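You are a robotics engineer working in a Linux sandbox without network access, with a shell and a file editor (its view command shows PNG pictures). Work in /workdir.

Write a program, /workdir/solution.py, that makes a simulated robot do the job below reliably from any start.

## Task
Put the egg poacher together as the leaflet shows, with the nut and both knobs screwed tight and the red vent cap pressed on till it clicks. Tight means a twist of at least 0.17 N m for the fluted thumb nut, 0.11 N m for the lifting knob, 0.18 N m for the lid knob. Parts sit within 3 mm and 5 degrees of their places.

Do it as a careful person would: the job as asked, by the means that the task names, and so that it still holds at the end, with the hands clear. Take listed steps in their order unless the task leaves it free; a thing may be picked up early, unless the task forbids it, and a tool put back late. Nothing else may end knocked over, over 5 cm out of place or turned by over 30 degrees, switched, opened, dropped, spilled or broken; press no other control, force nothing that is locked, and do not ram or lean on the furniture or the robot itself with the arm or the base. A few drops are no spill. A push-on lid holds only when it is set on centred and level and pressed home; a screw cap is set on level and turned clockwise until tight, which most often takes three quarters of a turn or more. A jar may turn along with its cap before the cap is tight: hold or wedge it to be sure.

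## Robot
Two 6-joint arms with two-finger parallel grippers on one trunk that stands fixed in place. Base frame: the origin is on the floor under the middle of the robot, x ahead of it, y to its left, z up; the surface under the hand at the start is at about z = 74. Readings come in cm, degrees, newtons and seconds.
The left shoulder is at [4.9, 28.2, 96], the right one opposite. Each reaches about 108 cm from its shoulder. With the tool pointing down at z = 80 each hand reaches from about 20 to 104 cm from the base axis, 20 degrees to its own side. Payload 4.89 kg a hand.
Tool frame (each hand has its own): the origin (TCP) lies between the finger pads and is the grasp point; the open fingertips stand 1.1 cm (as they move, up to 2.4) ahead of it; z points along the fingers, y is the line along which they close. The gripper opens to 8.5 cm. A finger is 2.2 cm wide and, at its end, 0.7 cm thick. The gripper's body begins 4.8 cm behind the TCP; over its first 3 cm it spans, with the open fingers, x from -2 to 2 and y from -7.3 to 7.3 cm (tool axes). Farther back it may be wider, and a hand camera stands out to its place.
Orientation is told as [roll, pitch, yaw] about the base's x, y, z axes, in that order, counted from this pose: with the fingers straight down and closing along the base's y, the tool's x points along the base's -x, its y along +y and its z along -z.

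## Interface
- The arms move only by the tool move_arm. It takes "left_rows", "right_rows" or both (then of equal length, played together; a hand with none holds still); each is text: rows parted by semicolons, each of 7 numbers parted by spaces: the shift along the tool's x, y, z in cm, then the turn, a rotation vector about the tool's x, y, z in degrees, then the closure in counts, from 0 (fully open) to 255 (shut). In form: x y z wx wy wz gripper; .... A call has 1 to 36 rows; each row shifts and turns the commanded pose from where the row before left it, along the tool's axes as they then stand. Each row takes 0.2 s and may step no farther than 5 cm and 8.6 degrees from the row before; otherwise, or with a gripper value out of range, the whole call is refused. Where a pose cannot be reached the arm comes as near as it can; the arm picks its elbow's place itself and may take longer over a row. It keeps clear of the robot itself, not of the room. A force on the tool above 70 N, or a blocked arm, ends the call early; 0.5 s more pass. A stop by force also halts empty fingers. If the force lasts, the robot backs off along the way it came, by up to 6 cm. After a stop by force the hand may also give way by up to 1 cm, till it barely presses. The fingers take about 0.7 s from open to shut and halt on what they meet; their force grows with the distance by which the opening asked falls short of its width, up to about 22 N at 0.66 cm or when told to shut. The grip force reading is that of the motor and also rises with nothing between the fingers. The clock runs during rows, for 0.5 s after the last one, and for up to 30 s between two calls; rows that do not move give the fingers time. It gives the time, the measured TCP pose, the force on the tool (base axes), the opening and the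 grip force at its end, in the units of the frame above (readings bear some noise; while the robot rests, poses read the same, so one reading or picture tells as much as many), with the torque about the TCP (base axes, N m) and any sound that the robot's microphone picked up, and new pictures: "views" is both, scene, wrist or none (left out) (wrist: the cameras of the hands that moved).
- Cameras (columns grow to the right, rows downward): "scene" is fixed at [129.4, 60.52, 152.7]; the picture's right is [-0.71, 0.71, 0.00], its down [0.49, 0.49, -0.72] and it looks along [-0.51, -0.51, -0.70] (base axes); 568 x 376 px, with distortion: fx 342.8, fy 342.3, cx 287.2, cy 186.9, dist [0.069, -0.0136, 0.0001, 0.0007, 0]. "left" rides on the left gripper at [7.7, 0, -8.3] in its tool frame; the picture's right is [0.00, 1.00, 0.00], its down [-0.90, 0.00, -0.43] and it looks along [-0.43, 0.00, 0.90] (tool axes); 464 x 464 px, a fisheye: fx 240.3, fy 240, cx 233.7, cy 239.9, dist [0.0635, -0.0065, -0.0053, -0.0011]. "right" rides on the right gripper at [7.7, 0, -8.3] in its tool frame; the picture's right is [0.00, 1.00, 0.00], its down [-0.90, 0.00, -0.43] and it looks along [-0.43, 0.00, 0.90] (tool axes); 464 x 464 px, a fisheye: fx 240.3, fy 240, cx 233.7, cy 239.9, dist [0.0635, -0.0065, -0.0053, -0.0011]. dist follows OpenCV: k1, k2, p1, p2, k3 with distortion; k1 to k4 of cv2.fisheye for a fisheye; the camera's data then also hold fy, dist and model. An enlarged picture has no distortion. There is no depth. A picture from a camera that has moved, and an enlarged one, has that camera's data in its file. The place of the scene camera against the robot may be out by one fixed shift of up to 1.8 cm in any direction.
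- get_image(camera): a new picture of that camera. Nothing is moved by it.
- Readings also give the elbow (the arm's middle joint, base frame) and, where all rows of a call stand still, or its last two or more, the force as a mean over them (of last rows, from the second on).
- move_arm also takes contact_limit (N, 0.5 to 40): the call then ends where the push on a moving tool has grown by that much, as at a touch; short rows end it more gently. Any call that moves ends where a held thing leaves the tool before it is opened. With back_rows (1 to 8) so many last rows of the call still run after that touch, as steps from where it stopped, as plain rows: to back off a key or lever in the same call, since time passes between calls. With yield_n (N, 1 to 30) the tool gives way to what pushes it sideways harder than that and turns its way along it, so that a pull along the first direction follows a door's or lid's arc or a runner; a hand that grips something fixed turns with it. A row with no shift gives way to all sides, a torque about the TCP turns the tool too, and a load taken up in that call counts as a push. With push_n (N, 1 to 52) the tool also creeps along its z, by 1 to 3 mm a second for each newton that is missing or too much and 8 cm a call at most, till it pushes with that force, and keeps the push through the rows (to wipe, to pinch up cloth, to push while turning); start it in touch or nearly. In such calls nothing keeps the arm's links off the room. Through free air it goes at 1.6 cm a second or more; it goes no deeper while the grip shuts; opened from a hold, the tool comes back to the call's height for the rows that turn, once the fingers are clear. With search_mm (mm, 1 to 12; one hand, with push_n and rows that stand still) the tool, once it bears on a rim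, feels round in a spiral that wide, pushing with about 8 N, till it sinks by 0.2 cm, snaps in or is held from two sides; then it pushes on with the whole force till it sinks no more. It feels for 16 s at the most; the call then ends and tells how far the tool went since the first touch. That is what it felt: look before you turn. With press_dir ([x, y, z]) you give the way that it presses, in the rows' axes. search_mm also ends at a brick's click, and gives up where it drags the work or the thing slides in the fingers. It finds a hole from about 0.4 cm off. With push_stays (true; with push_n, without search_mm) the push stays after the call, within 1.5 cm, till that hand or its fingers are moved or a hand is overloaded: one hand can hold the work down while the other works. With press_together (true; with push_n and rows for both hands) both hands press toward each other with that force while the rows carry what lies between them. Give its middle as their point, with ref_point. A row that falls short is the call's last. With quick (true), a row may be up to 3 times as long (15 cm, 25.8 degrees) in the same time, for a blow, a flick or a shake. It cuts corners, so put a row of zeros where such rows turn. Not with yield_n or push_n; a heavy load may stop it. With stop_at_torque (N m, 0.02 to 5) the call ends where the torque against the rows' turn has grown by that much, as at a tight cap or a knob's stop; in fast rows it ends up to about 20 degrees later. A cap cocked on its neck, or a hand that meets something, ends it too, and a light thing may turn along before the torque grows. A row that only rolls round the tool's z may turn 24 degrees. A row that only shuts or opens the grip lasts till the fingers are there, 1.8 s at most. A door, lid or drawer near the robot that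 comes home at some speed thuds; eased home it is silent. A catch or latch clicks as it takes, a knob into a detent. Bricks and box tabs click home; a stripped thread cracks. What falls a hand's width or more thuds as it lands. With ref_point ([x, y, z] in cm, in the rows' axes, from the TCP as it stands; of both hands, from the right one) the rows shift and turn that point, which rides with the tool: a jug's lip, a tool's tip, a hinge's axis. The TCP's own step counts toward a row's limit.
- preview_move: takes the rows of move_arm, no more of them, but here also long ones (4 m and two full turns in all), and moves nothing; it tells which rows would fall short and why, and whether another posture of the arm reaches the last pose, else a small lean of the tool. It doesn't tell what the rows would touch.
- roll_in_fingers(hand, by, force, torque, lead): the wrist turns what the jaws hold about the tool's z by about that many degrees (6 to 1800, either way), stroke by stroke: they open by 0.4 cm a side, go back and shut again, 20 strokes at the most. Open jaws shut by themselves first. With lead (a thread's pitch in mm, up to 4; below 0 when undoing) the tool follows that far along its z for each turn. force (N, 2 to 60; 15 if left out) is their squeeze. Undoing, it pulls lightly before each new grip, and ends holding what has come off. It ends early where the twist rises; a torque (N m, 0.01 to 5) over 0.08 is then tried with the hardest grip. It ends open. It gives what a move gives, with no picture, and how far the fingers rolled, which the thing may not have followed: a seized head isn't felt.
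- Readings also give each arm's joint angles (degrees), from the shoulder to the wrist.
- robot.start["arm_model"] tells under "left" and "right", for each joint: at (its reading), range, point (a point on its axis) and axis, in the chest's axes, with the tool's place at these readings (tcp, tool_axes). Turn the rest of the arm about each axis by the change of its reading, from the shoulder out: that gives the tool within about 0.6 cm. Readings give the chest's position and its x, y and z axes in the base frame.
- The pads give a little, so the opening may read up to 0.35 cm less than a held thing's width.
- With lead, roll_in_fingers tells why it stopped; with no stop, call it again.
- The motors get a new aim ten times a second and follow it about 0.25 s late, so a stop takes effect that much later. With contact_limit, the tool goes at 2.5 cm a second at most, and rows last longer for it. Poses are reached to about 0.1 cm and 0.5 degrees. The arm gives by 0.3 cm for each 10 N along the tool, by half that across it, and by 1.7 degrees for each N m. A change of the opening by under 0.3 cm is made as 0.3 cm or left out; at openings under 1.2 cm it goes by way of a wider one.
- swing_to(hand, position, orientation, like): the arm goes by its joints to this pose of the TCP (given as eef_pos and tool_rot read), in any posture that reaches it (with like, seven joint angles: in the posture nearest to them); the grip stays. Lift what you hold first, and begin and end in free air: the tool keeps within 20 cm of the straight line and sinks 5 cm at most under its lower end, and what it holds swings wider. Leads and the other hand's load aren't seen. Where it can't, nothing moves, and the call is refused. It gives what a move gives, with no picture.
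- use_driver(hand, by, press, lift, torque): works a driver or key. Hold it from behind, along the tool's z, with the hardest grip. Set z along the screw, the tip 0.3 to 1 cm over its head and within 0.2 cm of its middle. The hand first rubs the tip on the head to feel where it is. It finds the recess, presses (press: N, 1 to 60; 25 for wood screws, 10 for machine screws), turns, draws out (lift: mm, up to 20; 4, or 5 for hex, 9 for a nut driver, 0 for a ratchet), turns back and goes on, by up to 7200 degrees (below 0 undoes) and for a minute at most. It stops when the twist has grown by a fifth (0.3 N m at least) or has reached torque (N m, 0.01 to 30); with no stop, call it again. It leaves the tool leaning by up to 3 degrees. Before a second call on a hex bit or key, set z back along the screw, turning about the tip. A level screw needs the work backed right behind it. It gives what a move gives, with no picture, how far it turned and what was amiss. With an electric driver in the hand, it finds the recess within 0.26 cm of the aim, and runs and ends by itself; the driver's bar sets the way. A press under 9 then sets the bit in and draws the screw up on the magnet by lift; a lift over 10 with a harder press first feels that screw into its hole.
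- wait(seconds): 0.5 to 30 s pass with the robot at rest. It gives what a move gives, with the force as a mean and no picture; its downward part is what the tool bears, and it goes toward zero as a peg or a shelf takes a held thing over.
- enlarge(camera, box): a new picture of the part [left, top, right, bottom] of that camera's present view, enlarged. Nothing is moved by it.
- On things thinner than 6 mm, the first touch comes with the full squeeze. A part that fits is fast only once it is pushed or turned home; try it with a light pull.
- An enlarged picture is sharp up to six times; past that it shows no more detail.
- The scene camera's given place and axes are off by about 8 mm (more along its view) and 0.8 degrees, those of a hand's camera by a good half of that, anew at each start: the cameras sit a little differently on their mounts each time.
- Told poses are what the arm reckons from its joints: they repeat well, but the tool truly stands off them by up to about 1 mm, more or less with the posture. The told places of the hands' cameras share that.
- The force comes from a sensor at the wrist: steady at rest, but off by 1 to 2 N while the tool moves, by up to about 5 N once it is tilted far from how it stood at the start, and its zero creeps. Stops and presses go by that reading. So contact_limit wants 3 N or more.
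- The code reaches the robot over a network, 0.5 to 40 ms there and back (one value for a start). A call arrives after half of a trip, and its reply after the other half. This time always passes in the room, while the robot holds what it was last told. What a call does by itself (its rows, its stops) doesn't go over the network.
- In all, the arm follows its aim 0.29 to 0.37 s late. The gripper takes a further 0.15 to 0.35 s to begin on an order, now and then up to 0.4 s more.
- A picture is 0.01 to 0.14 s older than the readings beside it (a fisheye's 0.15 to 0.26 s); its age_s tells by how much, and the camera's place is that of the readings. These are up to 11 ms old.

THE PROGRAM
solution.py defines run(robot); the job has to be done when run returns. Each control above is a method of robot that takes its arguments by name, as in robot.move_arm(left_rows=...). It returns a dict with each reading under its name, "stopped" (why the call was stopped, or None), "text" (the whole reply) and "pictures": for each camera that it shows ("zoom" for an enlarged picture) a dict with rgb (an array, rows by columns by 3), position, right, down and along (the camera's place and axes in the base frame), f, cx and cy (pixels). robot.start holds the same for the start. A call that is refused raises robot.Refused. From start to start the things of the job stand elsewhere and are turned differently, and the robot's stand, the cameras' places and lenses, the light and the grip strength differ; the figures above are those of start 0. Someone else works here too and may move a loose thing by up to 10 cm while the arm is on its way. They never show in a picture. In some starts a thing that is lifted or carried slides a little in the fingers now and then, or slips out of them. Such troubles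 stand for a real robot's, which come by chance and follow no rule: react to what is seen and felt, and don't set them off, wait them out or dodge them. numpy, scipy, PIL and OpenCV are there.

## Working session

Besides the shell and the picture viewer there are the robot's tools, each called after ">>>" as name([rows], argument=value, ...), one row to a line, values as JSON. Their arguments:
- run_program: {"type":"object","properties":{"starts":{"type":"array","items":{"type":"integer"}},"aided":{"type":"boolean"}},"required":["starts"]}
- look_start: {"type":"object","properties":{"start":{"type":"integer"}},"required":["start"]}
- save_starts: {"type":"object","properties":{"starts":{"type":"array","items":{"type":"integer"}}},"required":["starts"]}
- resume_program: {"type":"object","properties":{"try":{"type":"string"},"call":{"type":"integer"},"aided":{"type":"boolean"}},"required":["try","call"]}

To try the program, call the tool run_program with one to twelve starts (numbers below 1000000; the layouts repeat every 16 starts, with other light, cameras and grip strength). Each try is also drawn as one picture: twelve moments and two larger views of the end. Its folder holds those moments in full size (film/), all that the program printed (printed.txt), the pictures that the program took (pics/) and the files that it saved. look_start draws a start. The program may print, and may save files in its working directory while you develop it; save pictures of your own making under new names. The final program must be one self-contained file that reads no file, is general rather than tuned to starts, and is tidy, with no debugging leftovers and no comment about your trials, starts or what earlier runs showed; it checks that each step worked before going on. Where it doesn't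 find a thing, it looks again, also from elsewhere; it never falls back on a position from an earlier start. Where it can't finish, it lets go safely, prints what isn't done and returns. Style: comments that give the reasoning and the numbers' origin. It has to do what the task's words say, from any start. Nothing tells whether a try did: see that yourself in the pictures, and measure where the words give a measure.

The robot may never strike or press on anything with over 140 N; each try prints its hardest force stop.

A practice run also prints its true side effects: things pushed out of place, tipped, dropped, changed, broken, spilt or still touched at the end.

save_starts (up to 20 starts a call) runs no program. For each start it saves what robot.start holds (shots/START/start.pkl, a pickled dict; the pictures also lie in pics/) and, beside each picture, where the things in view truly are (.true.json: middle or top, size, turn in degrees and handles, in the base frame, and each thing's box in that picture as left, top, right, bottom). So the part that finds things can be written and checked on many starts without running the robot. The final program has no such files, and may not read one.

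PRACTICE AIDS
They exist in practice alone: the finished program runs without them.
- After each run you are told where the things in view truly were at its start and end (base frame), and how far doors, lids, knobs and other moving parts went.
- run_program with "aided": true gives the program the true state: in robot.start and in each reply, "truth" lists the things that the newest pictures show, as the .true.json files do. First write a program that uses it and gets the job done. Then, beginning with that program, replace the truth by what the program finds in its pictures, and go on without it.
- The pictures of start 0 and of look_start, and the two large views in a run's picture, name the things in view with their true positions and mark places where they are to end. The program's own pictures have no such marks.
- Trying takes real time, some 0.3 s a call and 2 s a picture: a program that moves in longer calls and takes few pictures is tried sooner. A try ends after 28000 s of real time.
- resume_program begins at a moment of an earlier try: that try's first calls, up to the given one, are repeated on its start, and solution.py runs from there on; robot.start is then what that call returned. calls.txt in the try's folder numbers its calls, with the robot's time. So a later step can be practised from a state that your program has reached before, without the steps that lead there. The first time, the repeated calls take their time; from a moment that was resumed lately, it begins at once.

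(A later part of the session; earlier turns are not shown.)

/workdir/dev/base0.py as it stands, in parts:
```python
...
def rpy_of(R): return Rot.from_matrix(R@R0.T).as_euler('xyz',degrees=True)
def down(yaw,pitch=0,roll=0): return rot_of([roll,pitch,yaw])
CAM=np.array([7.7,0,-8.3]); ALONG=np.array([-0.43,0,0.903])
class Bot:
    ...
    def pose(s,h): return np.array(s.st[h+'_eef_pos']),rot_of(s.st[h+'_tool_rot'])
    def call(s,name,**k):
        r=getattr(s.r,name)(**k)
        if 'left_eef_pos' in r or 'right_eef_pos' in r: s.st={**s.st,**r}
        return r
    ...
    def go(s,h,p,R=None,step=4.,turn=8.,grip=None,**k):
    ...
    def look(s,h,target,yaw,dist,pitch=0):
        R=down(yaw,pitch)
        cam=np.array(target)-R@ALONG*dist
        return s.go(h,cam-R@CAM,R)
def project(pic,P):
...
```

```bash
cd /workdir; ls runs/003_start0/pics/*.png; cat > dev/mont.py <<'E'
import sys,cv2,numpy as np
def mont(files,cols,out,size=None):
    ims=[cv2.imread(f) if isinstance(f,str) else f for f in files]
    if size: ims=[cv2.resize(i,(size,int(size*i.shape[0]/i.shape[1])),interpolation=cv2.INTER_AREA) for i in ims]
    h=max(i.shape[0] for i in ims);w=max(i.shape[1] for i in ims)
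    rows=(len(ims)+cols-1)//cols
    M=np.zeros((rows*h,cols*w,3),np.uint8)
    for k,i in enumerate(ims):
        M[k//cols*h:k//cols*h+i.shape[0],k%cols*w:k%cols*w+i.shape[1]]=i
    cv2.imwrite(out,M)
if __name__=='__main__':
    mont(sys.argv[4:],int(sys.argv[2]),sys.argv[1],int(sys.argv[3]) or None)
E
python3 dev/mont.py pics/m.png 2 0 runs/003_start0/pics/001_left.png runs/003_start0/pics/002_zoom.png
```

```text
runs/003_start0/pics/000_left.png
runs/003_start0/pics/000_right.png
runs/003_start0/pics/000_scene.png
runs/003_start0/pics/005_left.png
runs/003_start0/pics/006_zoom.png
runs/003_start0/pics/007_zoom.png
runs/003_start0/pics/008_zoom.png
runs/003_start0/pics/009_zoom.png
runs/003_start0/pics/010_zoom.png
runs/003_start0/pics/011_zoom.png
runs/003_start0/pics/012_zoom.png
runs/003_start0/pics/013_zoom.png
runs/003_start0/pics/014_zoom.png
runs/003_start0/pics/015_zoom.png
runs/003_start0/pics/016_zoom.png
runs/003_start0/pics/017_zoom.png
runs/003_start0/pics/018_zoom.png[ WARN:0@0.008] global loadsave.cpp:275 findDecoder imread_('runs/003_start0/pics/001_left.png'): can't open/read file: check file path/integrity
[ WARN:0@0.008] global loadsave.cpp:275 findDecoder imread_('runs/003_start0/pics/002_zoom.png'): can't open/read file: check file path/integrity
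Traceback (most recent call last):
  File "/workdir/dev/mont.py", line 12, in <module>
    mont(sys.argv[4:],int(sys.argv[2]),sys.argv[1],int(sys.argv[3]) or None)
    ~~~~^^^^^^^^^^^^^^^^^^^^^^^^^^^^^^^^^^^^^^^^^^^^^^^^^^^^^^^^^^^^^^^^^^^^
  File "/workdir/dev/mont.py", line 5, in mont
    h=max(i.shape[0] for i in ims);w=max(i.shape[1] for i in ims)
  File "/workdir/dev/mont.py", line 5, in <genexpr>
    h=max(i.shape[0] for i in ims);w=max(i.shape[1] for i in ims)
          ^^^^^^^
AttributeError: 'NoneType' object has no attribute 'shape'
```

View /workdir/pics/m.png

```text
The path /workdir/pics/m.png does not exist. Please provide a valid path.
```

```bash
cd /workdir; cat > dev/leaf.py <<'E'
import json,cv2,numpy as np,glob,sys
sys.path.insert(0,'dev')
from base0 import *
def load(f):
    d=json.load(open(f.replace('.png','.json')))
    d={k:(np.array(v) if isinstance(v,list) else v) for k,v in d.items()}
    d['rgb']=cv2.imread(f)[:,:,::-1]
    return d
if __name__=='__main__':
    fs=sorted(glob.glob('runs/003_start0/pics/0*_zoom.png'))[1:]
    ps=[load(f) for f in fs]
    W,H=2000,1500
    f=1350.
    u,v=np.meshgrid(np.arange(W),np.arange(H))
    out=np.zeros((H,W,3),np.uint8)
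    for p in ps:
        mx=((u-W/2)/f*p['f']+p['cx']).astype(np.float32);my=((v-H/2)/f*p['f']+p['cy']).astype(np.float32)
        im=cv2.remap(p['rgb'],mx,my,cv2.INTER_CUBIC)
        ok=(mx>2)&(my>2)&(mx<461)&(my<461)
        out[ok]=im[ok]
    cv2.imwrite('pics/leaf.png',out[:,:,::-1])
E
python3 dev/leaf.py
```

```text
(no output)
```

View /workdir/pics/leaf.png

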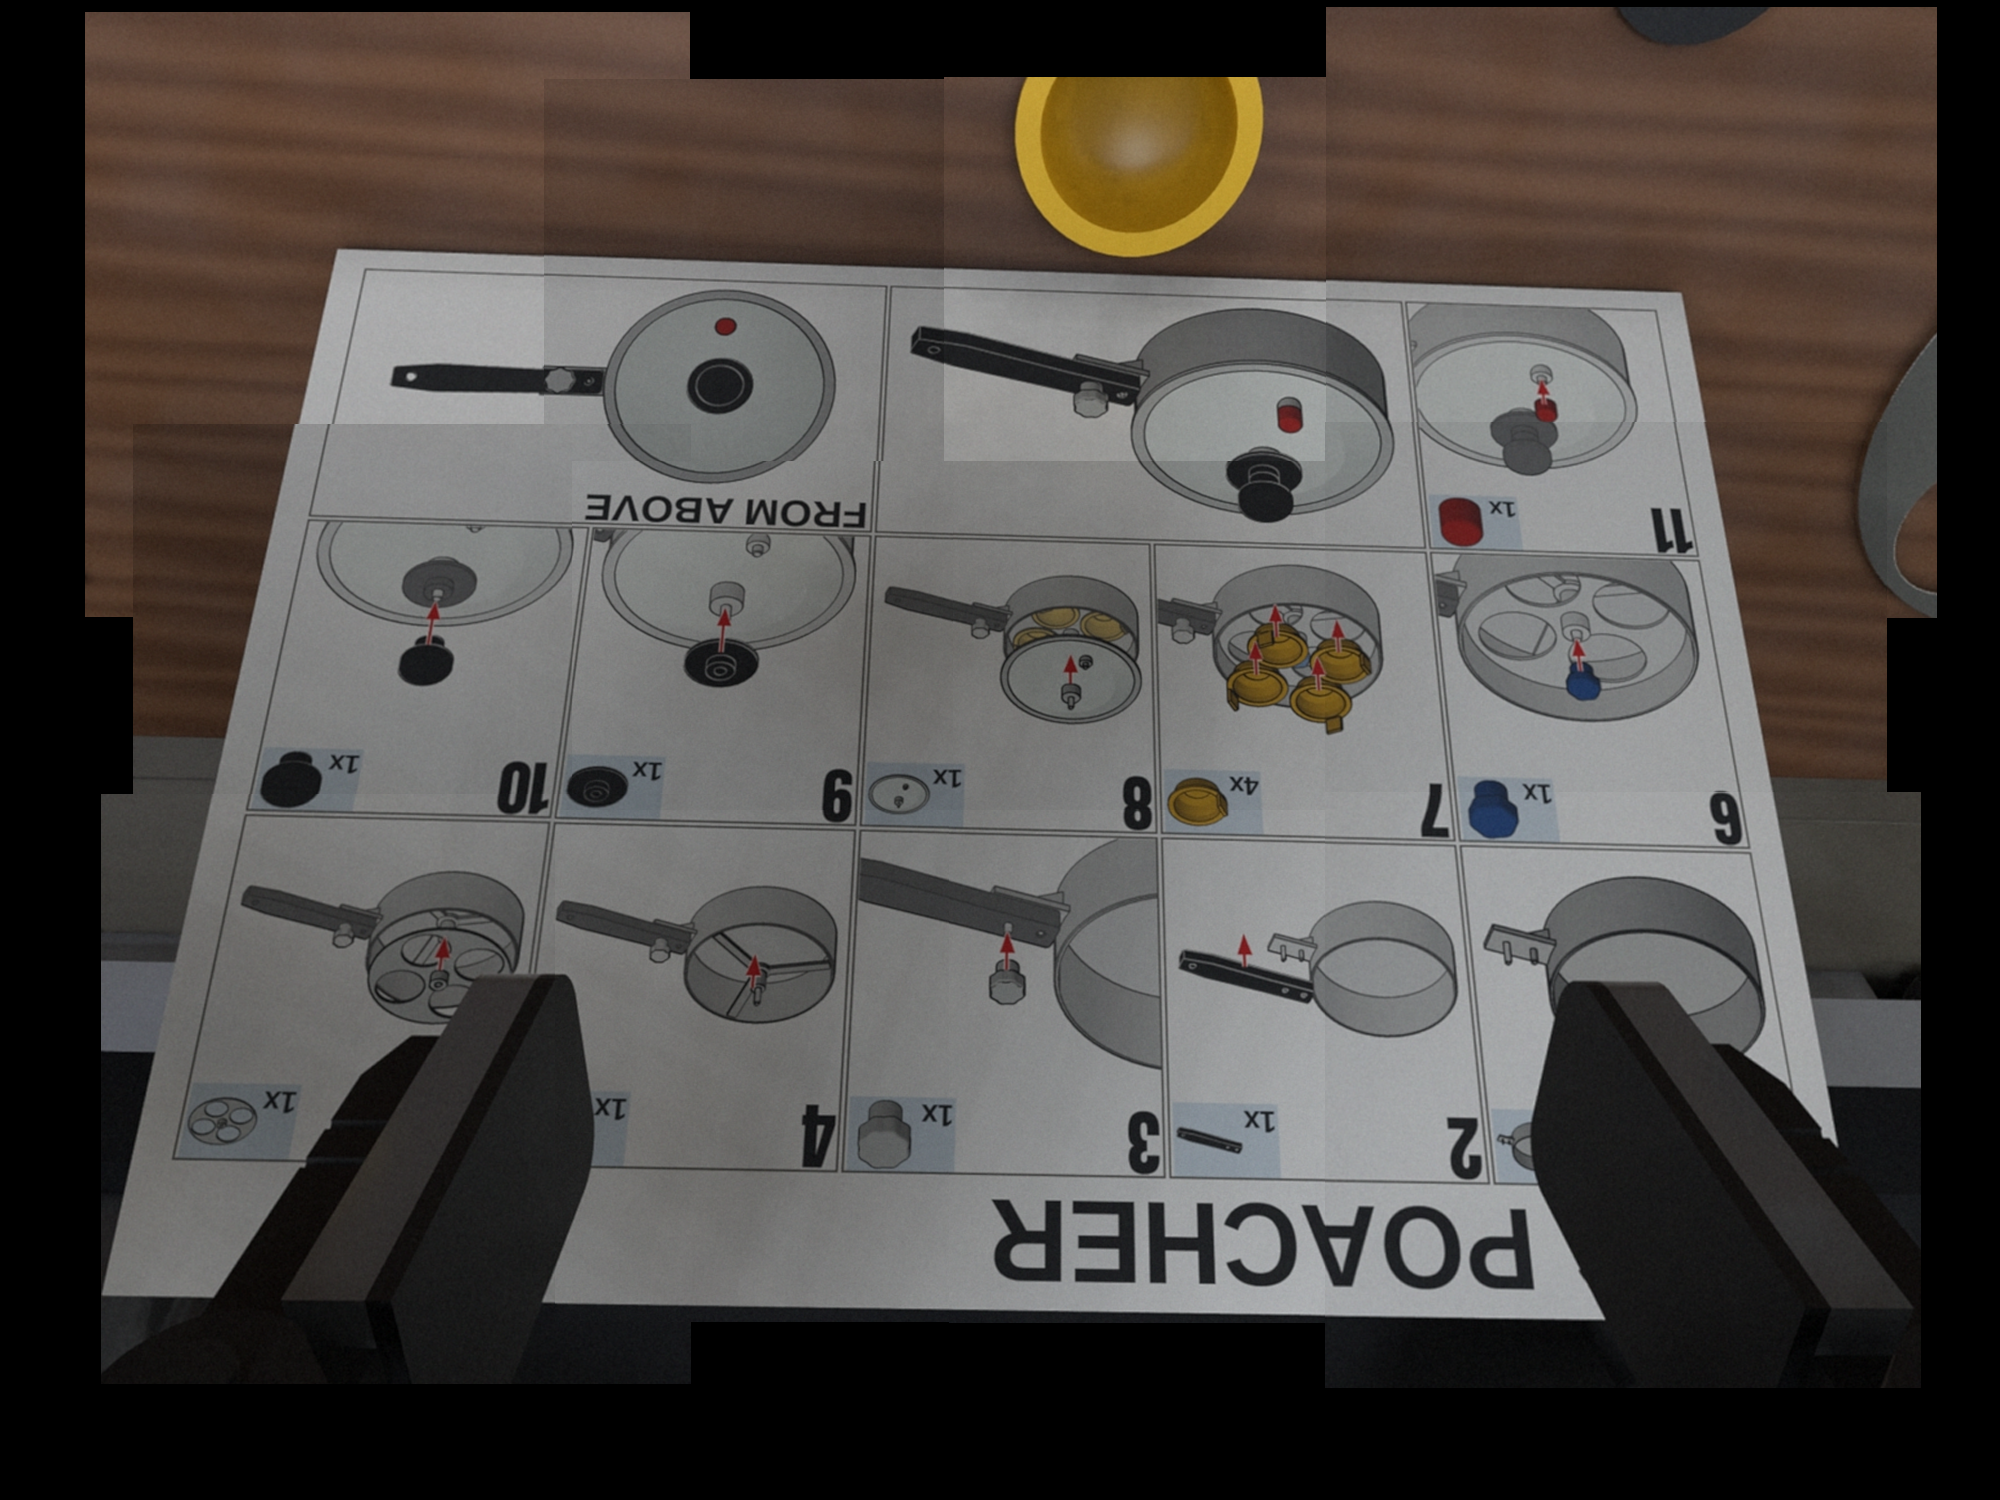

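```bash
cd /workdir; cat >> dev/base0.py <<'E'
def zoom_at(b,cam,P,rad,minpx=78):
    pic=b.call('get_image',camera=cam)['pictures'][cam] if not hasattr(b,'tmpl') or cam not in b.tmpl else None
    if pic is not None:
        b.tmpl=getattr(b,'tmpl',{}); 
        if cam!='scene':
            p,R=b.pose(cam)
            b.tmpl[cam]=(pic,p,R)
        else: b.tmpl[cam]=(pic,None,None)
    pic,p0,Ra=b.tmpl[cam]
    pic=dict(pic)
    if cam!='scene':
        p,R=b.pose(cam);D=R@Ra.T
        pic['position']=p+D@(pic['position']-p0)
        for k in('right','down','along'): pic[k]=D@pic[k]
    u,v=project(pic,P)[0]
    h=max(minpx/2,rad/np.linalg.norm(np.array(P)-pic['position'])*pic['f'])
    return b.call('enlarge',camera=cam,box=[int(u-h),int(v-h),int(u+h),int(v+h)])['pictures']['zoom']
E
cat > dev/e2.py <<'E'
def run(robot):
    b=Bot(robot)
    b.go('left',[64,24,112])
    b.go('left',[70,10,112],down(-90))
    def L(u,v): return np.array([58.7-13.4*v/29.7,-1+u,74+26.5*v/29.7])
    for u,v in [(0,19),(8,19),(16,19),(-16,11),(-8,11),(0,11),(-5,4),(11,4)]:
        R=down(-179,-35)
        cam=L(u,v)+np.array([0.75,0,0.66])*22
        b.go('left',cam-R@CAM+[0,0,0],R)
        zoom_at(b,'left',L(u,v+1.5),5.5 if v>5 else 8)
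E
cat dev/base0.py dev/e2.py > solution.py
```

```text
(no output)
```

```bash
cd /workdir; python3 - <<'E'
import sys; sys.path.insert(0,'dev')
from base0 import *
def L(u,v): return np.array([58.7-13.4*v/29.7,-1+u,74+26.5*v/29.7])
for pitch in (-35,-15,0,15,35):
  for u,v in [(0,19),(-5,4)]:
    R=down(-179,pitch)
    cam=L(u,v)+np.array([0.75,0,0.66])*22
    print(pitch,cam,cam-R@CAM,R@ALONG)
E
```

```text
-35 [ 66.62760943  -1.         105.47286195] [ 55.56114     -1.19316594 103.09043855] [-0.87004237 -0.01518665 -0.49305643]
-35 [73.3952862  -6.         92.08902357] [62.32881677 -6.19316594 89.70660016] [-0.87004237 -0.01518665 -0.49305643]
-15 [ 66.62760943  -1.         105.47286195] [57.04324246 -1.16729575 99.44858424] [-0.64896285 -0.01132769 -0.76093883]
-15 [73.3952862  -6.         92.08902357] [63.81091923 -6.16729575 86.06474586] [-0.64896285 -0.01132769 -0.76093883]
0 [ 66.62760943  -1.         105.47286195] [58.92878217 -1.13438353 97.17286195] [-0.42993451 -0.00750453 -0.903     ]
0 [73.3952862  -6.         92.08902357] [65.69645894 -6.13438353 83.78902357] [-0.42993451 -0.00750453 -0.903     ]
15 [ 66.62760943  -1.         105.47286195] [61.33898425 -1.0923133  95.46277095] [-0.18160684 -0.00316996 -0.98352321]
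15 [73.3952862  -6.         92.08902357] [68.10666101 -6.0923133  82.07893256] [-0.18160684 -0.00316996 -0.98352321]
35 [ 66.62760943  -1.         105.47286195] [65.08105869 -1.02699514 94.25736143] [ 0.16567891  0.00289194 -0.98633216]
35 [73.3952862  -6.         92.08902357] [71.84873546 -6.02699514 80.87352304] [ 0.16567891  0.00289194 -0.98633216]
```

>>> run_program(starts=[0])

```text
start 0: the program ran to its end; ended at 20 s after 19 calls; force stops 0; side effects: none; picture: runs/004_start0/film.png
truly, at the start (base frame, cm): poacher pan middle [79.6, 0.1, 77.5], turned 95.0 degrees; pan handle middle [99.6, 29.5, 74.8], turned 104.0 degrees; three-armed trivet middle [54.4, 38.7, 76.9], turned -8.0 degrees; cup plate middle [54.9, -39.3, 74.9], turned -82.0 degrees; poaching cup middle [63.6, -4.1, 76.4], turned -2.0 degrees; poaching cup middle [82.0, 24.0, 76.4], turned -59.0 degrees; poaching cup middle [75.7, 37.6, 76.4], turned 1.0 degrees; poaching cup middle [91.2, 49.1, 76.4], turned -158.0 degrees; poacher lid middle [97.4, -27.1, 77.4], turned -101.0 degrees; finger guard middle [68.6, -19.4, 74.6], turned -118.0 degrees; fluted thumb nut middle [73.6, 17.3, 75.2], turned 156.0 degrees; lifting knob middle [100.4, 10.5, 75.2], turned -27.0 degrees; lid knob middle [81.4, -26.5, 75.5], turned -168.0 degrees; vent cap middle [71.9, 24.3, 74.8], turned 58.0 degrees; leaflet middle [49.1, -1.0, 87.3], turned 90.0 degrees
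truly, at the end (base frame, cm): poacher pan middle [79.6, 0.1, 77.5], turned 95.0 degrees; pan handle middle [99.6, 29.5, 74.8], turned 104.0 degrees; three-armed trivet middle [54.4, 38.7, 76.9], turned -8.0 degrees; cup plate middle [54.9, -39.3, 74.9], turned -82.0 degrees; poaching cup middle [63.6, -4.1, 76.4], turned -2.0 degrees; poaching cup middle [82.0, 24.0, 76.4], turned -59.0 degrees; poaching cup middle [75.7, 37.6, 76.4], turned 1.0 degrees; poaching cup middle [91.2, 49.1, 76.4], turned -158.0 degrees; poacher lid middle [97.4, -27.1, 77.4], turned -101.0 degrees; finger guard middle [68.6, -19.4, 74.6], turned -118.0 degrees; fluted thumb nut middle [73.6, 17.3, 75.2], turned 156.0 degrees; lifting knob middle [100.4, 10.5, 75.2], turned -27.0 degrees; lid knob middle [81.4, -26.5, 75.5], turned -168.0 degrees; vent cap middle [71.9, 24.3, 74.8], turned 58.0 degrees; leaflet middle [49.1, -1.0, 87.3], turned 90.0 degrees
left go [ 64.  24. 112.] [ 0.   0.  -0.1] -> [ 63.95  24.04 112.04] [0.0, -0.1, -0.1] F [-0.1, -0.2, -0.4] T [0.02, 0.0, 0.0] op 8.52 j [4.4, 13.5, 0.0, 78.1, 91.7, 90.0, 4.4] None t 1.3
left go [ 70.  10. 112.] [  0.   0. -90.] -> [ 70.07   9.98 111.98] [-0.1, 0.3, -89.8] F [-0.3, 0.2, 0.4] T [-0.04, -0.03, 0.0] op 8.52 j [15.9, 30.3, 0.0, 54.5, 84.6, 90.3, -74.0] None t 4.4
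left go [ 55.56  -1.19 103.09] [   0.  -35. -179.] -> [ 55.47  -1.23 103.26] [0.5, -34.8, -179.6] F [-0.5, 0.7, 0.6] T [-0.09, -0.11, 0.11] op 8.52 j [24.0, 40.5, 0.0, 49.4, 57.7, 75.8, -159.5] None t 7.5
left go [ 55.56   6.81 103.09] [   0.  -35. -179.] -> [ 55.51   6.85 103.06] [0.2, -35.2, -179.3] F [-0.5, 0.5, 0.0] T [-0.06, -0.05, 0.1] op 8.52 j [18.1, 34.0, 0.0, 60.2, 60.5, 79.1, -164.4] None t 8.8
left go [ 55.56  14.81 103.09] [   0.  -35. -179.] -> [ 55.53  14.81 103.14] [-0.1, -35.0, -178.6] F [-0.8, 0.3, 0.0] T [-0.05, -0.09, 0.09] op 8.52 j [11.8, 28.7, 0.0, 68.2, 62.6, 82.6, -169.1] None t 10.0
left go [ 59.17 -17.19  95.95] [   0.  -35. -179.] -> [ 58.77 -14.77  96.38] [0.0, -34.8, -178.9] F [-0.7, 1.3, 0.1] T [-0.16, -0.06, 0.16] op 8.52 j [31.5, 70.9, 0.0, 2.1, 42.7, 72.1, -152.3] None t 12.5
left go [59.17 -9.19 95.95] [   0.  -35. -179.] -> [59.17 -9.14 95.93] [0.0, -35.1, -178.9] F [-0.8, 0.2, -0.3] T [-0.05, -0.07, 0.06] op 8.52 j [28.0, 56.5, 0.0, 31.3, 56.3, 73.7, -155.5] None t 13.7
left go [59.17 -1.19 95.95] [   0.  -35. -179.] -> [59.24 -1.29 95.94] [-0.1, -35.0, -178.9] F [-0.6, 0.5, -0.1] T [-0.08, -0.04, 0.08] op 8.52 j [23.0, 47.2, 0.0, 48.3, 62.9, 76.5, -159.8] None t 15.7
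left go [62.33 -6.19 89.71] [   0.  -35. -179.] -> [62.3  -6.09 89.7 ] [-0.1, -35.0, -178.8] F [-0.8, 0.4, 0.0] T [-0.09, -0.04, 0.1] op 8.52 j [25.2, 58.7, 0.0, 36.0, 62.6, 75.3, -157.9] None t 17.9
left go [62.33  9.81 89.71] [   0.  -35. -179.] -> [62.38  9.84 89.75] [0.1, -35.1, -179.4] F [-0.4, 0.2, -0.4] T [-0.03, 0.01, 0.06] op 8.52 j [14.5, 45.2, 0.0, 60.9, 71.9, 81.3, -167.5] None t 19.6
```

```bash
cd /workdir; python3 - <<'E'
import sys,glob,cv2; sys.path.insert(0,'dev')
from mont import mont
fs=sorted(glob.glob('runs/004_start0/pics/*_zoom.png'))
ims=[cv2.convertScaleAbs(cv2.imread(f)[::-1,::-1],alpha=1.5) for f in fs]
mont(ims,4,'pics/m.png')
E
```

```text
(no output)
```

View /workdir/pics/m.png

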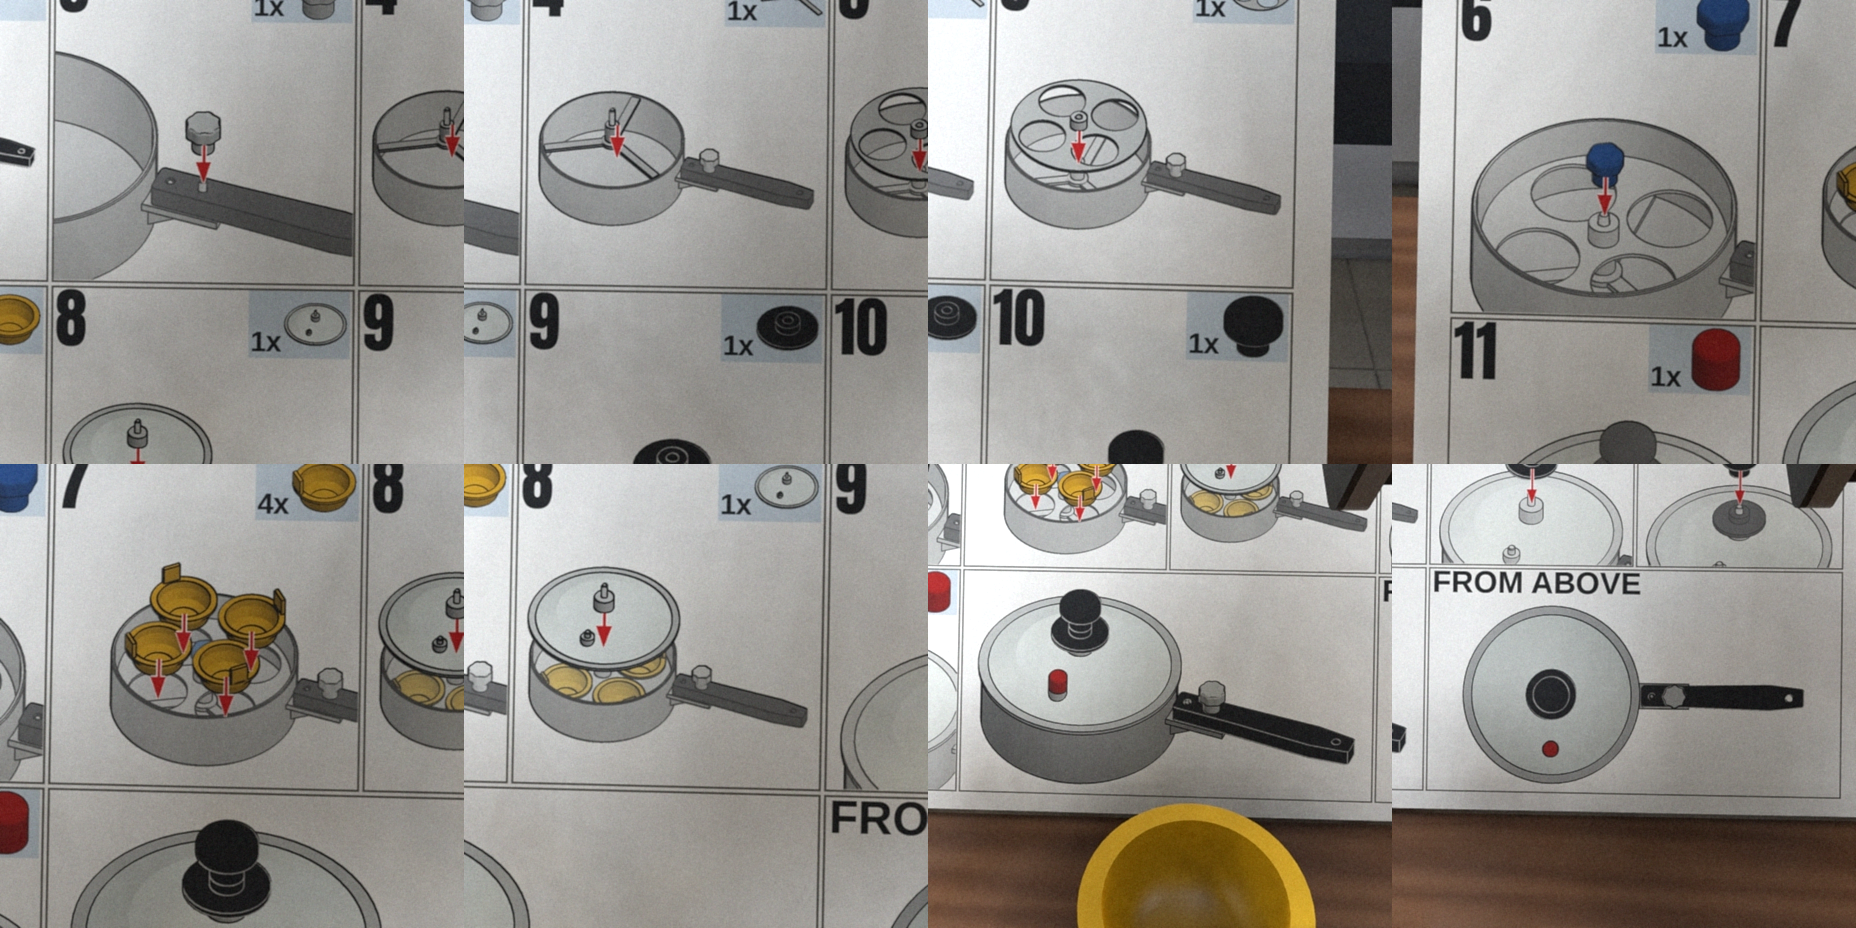

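```bash
cd /workdir; cat > dev/truth.py <<'E'
import json,pickle,numpy as np
def truth(s):
    T={}
    for c in ['scene','left','right']:
        for t in json.load(open(f'/workdir/shots/{s}/pics/000_{c}.true.json'))['things']:
            T[(t['name'],tuple(t['centre']))]=t
    return list(T.values())
def start(s): return pickle.load(open(f'/workdir/shots/{s}/start.pkl','rb'))
SH={'poacher pan':'pan','pan handle':'handle','three-armed trivet':'trivet','cup plate':'plate','poaching cup':'cup','poacher lid':'lid','finger guard':'guard','fluted thumb nut':'nut','lifting knob':'lift','lid knob':'knob','vent cap':'cap','leaflet':'leaflet'}
E
python3 - <<'E'
import sys; sys.path.insert(0,'/workdir/dev')
from truth import *
for s in range(16):
    d=start(s); am=d['arm_model']
    out=[]
    for t in truth(s):
        c=np.array(t['centre'][:2])
        dl=np.linalg.norm(c-am['left']['point'][0][:2]);dr=np.linalg.norm(c-am['right']['point'][0][:2])
        if min(dl,dr)>86 or t['name']=='poacher pan': out.append(f"{SH[t['name']]} L{dl:.0f} R{dr:.0f}")
    print(s,am['left']['point'][0],am['right']['point'][0],out)
print(start(0)['arm_model']['left'])
E
cat > dev/e3.py <<'E'
def run(robot):
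    b=Bot(robot)
    T={}
    for t in robot.start['truth']: T.setdefault(t['name'],t)
    def shots(h,P,rad,views):
        for yaw,pitch,dist in views:
            b.look(h,P,yaw,dist,pitch)
            zoom_at(b,h,P,rad)
    def up(h):
        p,R=b.pose(h); b.go(h,[p[0],p[1],105],down(rpy_of(R)[2]))
    V=[(0,25.5,26),(0,-35,30)]
    shots('left',[73.6,17.3,75.2],2,[(-90,25.5,24),(-90,-35,30)]);up('left')
    shots('left',[71.9,24.3,74.8],2,[(-90,25.5,24),(-90,-35,30)]);up('left')
    shots('left',[75.7,37.6,76.4],4.5,[(-90,25.5,26),(-90,-35,30)]);up('left')
    shots('left',[54.4,38.7,76.9],10,[(0,25.5,30),(0,-35,32)]);up('left')
    shots('left',[99.6,29.5,74.8],10,[(0,0,30),(0,-35,32)]);up('left')
    shots('left',[100.4,10.5,75.2],2,[(0,-15,26),(0,-35,30)]);up('left')
    shots('left',[78.6,10,80],4,[(-90,25.5,24),(-40,-40,28)]);up('left')
    b.go('left',[60,40,110],down(0))
    shots('right',[54.9,-39.3,74.9],10,[(0,25.5,30),(0,-35,32)]);up('right')
    shots('right',[68.6,-19.4,74.6],3.5,[(90,25.5,24),(90,-35,30)]);up('right')
    shots('right',[81.4,-26.5,75.5],3,[(0,25.5,24),(0,-35,30)]);up('right')
    shots('right',[97.4,-27.1,77],11,[(0,0,32),(0,-40,34)]);up('right')
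E
cat dev/base0.py dev/e3.py > solution.py
```

```text
0 [6.0, 42.0, 0.0] [6.0, -42.0, 0.0] ['pan L85 R85', 'handle L94 R118', 'lid L115 R93', 'lift L100 R108']
1 [6.0, 42.0, 0.0] [6.0, -42.0, 0.0] ['pan L74 R77', 'nut L87 R99']
2 [6.0, 42.0, 0.0] [6.0, -42.0, 0.0] ['pan L92 R85', 'handle L90 R106', 'cup L105 R115', 'lid L119 R89', 'cap L103 R97']
3 [6.0, 42.0, 0.0] [6.0, -42.0, 0.0] ['pan L81 R79', 'cup L96 R113', 'lift L88 R95', 'cap L92 R99']
4 [6.0, 42.0, 0.0] [6.0, -42.0, 0.0] ['pan L72 R80', 'nut L88 R97', 'cap L92 R93']
5 [6.0, 42.0, 0.0] [6.0, -42.0, 0.0] ['pan L83 R86', 'handle L89 R101', 'cup L95 R118', 'nut L95 R128']
6 [6.0, 42.0, 0.0] [6.0, -42.0, 0.0] ['pan L86 R78', 'cup L89 R109', 'cap L105 R99']
7 [6.0, 42.0, 0.0] [6.0, -42.0, 0.0] ['pan L83 R95', 'cup L97 R111', 'cup L104 R126', 'lid L106 R92', 'lift L102 R136', 'knob L117 R89']
8 [6.0, 42.0, 0.0] [6.0, -42.0, 0.0] ['pan L56 R78']
9 [6.0, 42.0, 0.0] [6.0, -42.0, 0.0] ['pan L83 R95', 'handle L98 R116', 'cup L92 R126', 'lift L93 R134', 'cap L101 R107']
10 [6.0, 42.0, 0.0] [6.0, -42.0, 0.0] ['pan L80 R82', 'cup L98 R115', 'guard L99 R99', 'lift L89 R105']
11 [6.0, 42.0, 0.0] [6.0, -42.0, 0.0] ['pan L87 R81', 'cup L86 R98']
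12 [6.0, 42.0, 0.0] [6.0, -42.0, 0.0] ['pan L81 R79', 'handle L87 R102', 'lid L111 R87', 'cap L103 R95']
13 [6.0, 42.0, 0.0] [6.0, -42.0, 0.0] ['pan L73 R72', 'handle L93 R109']
14 [6.0, 42.0, 0.0] [6.0, -42.0, 0.0] ['pan L77 R72', 'handle L89 R91']
15 [6.0, 42.0, 0.0] [6.0, -42.0, 0.0] ['pan L85 R83', 'handle L102 R98', 'cup L99 R111', 'cup L93 R114', 'lid L113 R88', 'nut L94 R126']
{'at': [4.74, 15.57, 0.0, 87.54, 103.12, 89.98, 4.66], 'range': [[-170.0, 170.0], [-95.0, 112.0], [0.0, 0.0], [2.0, 164.0], [-66.0, 273.0], [-170.0, 170.0], [-175.0, 175.0]], 'point': [[6.0, 42.0, 0.0], [4.86, 28.25, 0.0], [4.86, 28.25, 0.0], [17.31, 40.36, 40.94], [55.36, 37.2, 32.05], [54.31, 24.55, 32.05], [64.28, 23.72, 22.05]], 'axis': [[0.0, 0.0, -1.0], [0.0826, 0.9966, 0.0], [0.0, 0.0, 0.0], [0.0826, 0.9966, 0.0], [-0.0826, -0.9966, 0.0], [0.9966, -0.0826, 0.0003], [-0.0002, 0.0003, 1.0]], 'slides': [False, False, False, False, False, False, False], 'tcp': [64.28, 23.71, 7.85], 'tool_axes': [[-1.0, 0.0015, -0.0002], [0.0015, 1.0, -0.0003], [0.0002, -0.0003, -1.0]]}
```

>>> run_program(starts=[0], aided=true)

```text
start 0: the program ran to its end; ended at 75 s after 58 calls; force stops 0; side effects: none; picture: runs/005_start0/film.png
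truly, at the start (base frame, cm): poacher pan middle [79.6, 0.1, 77.5], turned 95.0 degrees; pan handle middle [99.6, 29.5, 74.8], turned 104.0 degrees; three-armed trivet middle [54.4, 38.7, 76.9], turned -8.0 degrees; cup plate middle [54.9, -39.3, 74.9], turned -82.0 degrees; poaching cup middle [63.6, -4.1, 76.4], turned -2.0 degrees; poaching cup middle [82.0, 24.0, 76.4], turned -59.0 degrees; poaching cup middle [75.7, 37.6, 76.4], turned 1.0 degrees; poaching cup middle [91.2, 49.1, 76.4], turned -158.0 degrees; poacher lid middle [97.4, -27.1, 77.4], turned -101.0 degrees; finger guard middle [68.6, -19.4, 74.6], turned -118.0 degrees; fluted thumb nut middle [73.6, 17.3, 75.2], turned 156.0 degrees; lifting knob middle [100.4, 10.5, 75.2], turned -27.0 degrees; lid knob middle [81.4, -26.5, 75.5], turned -168.0 degrees; vent cap middle [71.9, 24.3, 74.8], turned 58.0 degrees; leaflet middle [49.1, -1.0, 87.3], turned 90.0 degrees
truly, at the end (base frame, cm): poacher pan middle [79.6, 0.1, 77.5], turned 95.0 degrees; pan handle middle [99.6, 29.5, 74.8], turned 104.0 degrees; three-armed trivet middle [54.4, 38.7, 76.9], turned -8.0 degrees; cup plate middle [54.9, -39.3, 74.9], turned -82.0 degrees; poaching cup middle [63.6, -4.1, 76.4], turned -2.0 degrees; poaching cup middle [82.0, 24.0, 76.4], turned -59.0 degrees; poaching cup middle [75.7, 37.6, 76.4], turned 1.0 degrees; poaching cup middle [91.2, 49.1, 76.4], turned -158.0 degrees; poacher lid middle [97.4, -27.1, 77.4], turned -101.0 degrees; finger guard middle [68.6, -19.4, 74.6], turned -118.0 degrees; fluted thumb nut middle [73.6, 17.3, 75.2], turned 156.0 degrees; lifting knob middle [100.4, 10.5, 75.2], turned -27.0 degrees; lid knob middle [81.4, -26.5, 75.5], turned -168.0 degrees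; vent cap middle [71.9, 24.3, 74.8], turned 58.0 degrees; leaflet middle [49.2, -0.9, 87.3], turned 90.0 degrees
o [ 58.3 -39.3  94.1] [ 0.  25.5  0. ] -> [ 58.29 -39.35  94.15] [0.0, 25.7, 0.0] F [0.0, -1.1, -0.4] T [0.14, 0.02, -0.02] op 8.52 j [-9.9, 22.4, 0.0, 90.3, 87.3, 94.2, -9.0] None t 50.8
right go [ 38.12 -39.3   88.3 ] [  0. -35.   0.] -> [ 40.99 -39.21  89.05] [0.1, -26.8, 0.0] F [-0.3, 1.0, 0.4] T [-0.09, 0.01, -0.09] op 8.52 j [-27.1, -20.8, 0.0, 158.9, 162.2, 78.1, -24.5] None t 53.0
right go [ 40.99 -39.21 105.  ] [0. 0. 0.] -> [ 41.02 -39.17 104.96] [-0.1, 0.0, -0.1] F [-0.4, 0.2, -0.6] T [-0.01, -0.06, -0.02] op 8.52 j [-17.7, -22.5, 0.0, 121.4, 99.0, 90.1, -17.6] None t 54.6
right go [ 68.6  -16.01  87.8 ] [-0.  25.5 90. ] -> [ 68.6  -15.99  87.77] [0.3, 25.7, 89.9] F [-0.2, -0.5, -0.7] T [-0.01, -0.05, -0.02] op 8.52 j [19.5, 38.8, 0.0, 78.4, 107.6, 114.0, -68.2] None t 57.7
right go [ 68.6  -34.44  87.01] [  0. -35.  90.] -> [ 68.62 -34.5   86.9 ] [-0.4, -35.1, 90.6] F [-0.9, 0.1, -0.3] T [0.06, -0.06, -0.01] op 8.52 j [-18.1, 29.4, 0.0, 98.7, 115.9, 56.8, -112.3] None t 60.1
right go [ 68.62 -34.5  105.  ] [ 0.   0.  90.6] -> [ 68.7  -34.52 105.01] [0.1, -0.4, 90.6] F [-0.5, 0.1, -0.3] T [-0.02, -0.07, -0.03] op 8.52 j [-5.6, 18.1, 0.0, 82.4, 100.3, 89.6, -96.2] None t 61.8
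right go [ 84.79 -26.5   88.7 ] [ 0.  25.5  0. ] -> [ 84.09 -26.95  90.47] [0.6, 23.6, 3.6] F [-0.4, -1.1, -0.8] T [0.13, 0.01, -0.04] op 8.52 j [1.3, 73.4, 0.0, 4.1, 53.9, 90.3, -2.1] stopped in row 12 (right hand): the arm was blocked (upper arm on something outside); the commanded pose is now the measured one t 65.2
right go [ 66.36 -26.5   87.91] [  0. -35.   0.] -> [ 66.39 -26.52  87.89] [-0.2, -35.0, 0.0] F [-0.4, 1.1, 0.5] T [-0.11, 0.0, -0.14] op 8.52 j [2.6, 24.2, 0.0, 122.5, 181.7, 91.7, 2.1] None t 67.7
right go [ 66.39 -26.52 105.  ] [0. 0. 0.] -> [ 66.4  -26.56 104.96] [0.1, 0.0, -0.1] F [-0.4, 0.3, 0.0] T [-0.05, -0.05, -0.01] op 8.52 j [1.9, 16.9, 0.0, 84.1, 101.1, 89.9, 2.0] None t 69.4
right go [ 91.34 -27.1   97.6 ] [0. 0. 0.] -> [ 91.37 -26.99  97.65] [0.1, 0.1, -0.1] F [-1.0, 0.0, -0.4] T [-0.01, -0.14, -0.02] op 8.52 j [1.0, 59.8, 0.0, 23.6, 83.3, 89.9, 1.1] None t 71.5
right go [ 77.7  -27.1   89.71] [  0. -40.   0.] -> [ 77.62 -27.23  89.73] [-0.1, -40.0, 0.3] F [-0.3, 1.6, 0.7] T [-0.17, 0.02, -0.19] op 8.52 j [1.4, 33.1, 0.0, 106.2, 179.3, 90.8, 0.8] None t 73.4
right go [ 77.62 -27.23 105.  ] [0.  0.  0.3] -> [ 77.64 -27.22 104.96] [0.0, 0.1, 0.3] F [0.0, -0.4, -0.6] T [0.05, 0.0, -0.02] op 8.52 j [1.1, 32.5, 0.0, 61.4, 93.8, 90.0, 0.8] None t 75.4
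```

```bash
cd /workdir; python3 - <<'E'
import sys,glob,cv2; sys.path.insert(0,'dev')
from mont import mont
fs=sorted(glob.glob('runs/005_start0/pics/*_zoom.png'))
print(len(fs))
ims=[cv2.convertScaleAbs(cv2.imread(f),alpha=1.3) for f in fs]
mont(ims[:12],4,'pics/m.png')
mont(ims[12:],4,'pics/m2.png')
E
```

```text
22
```

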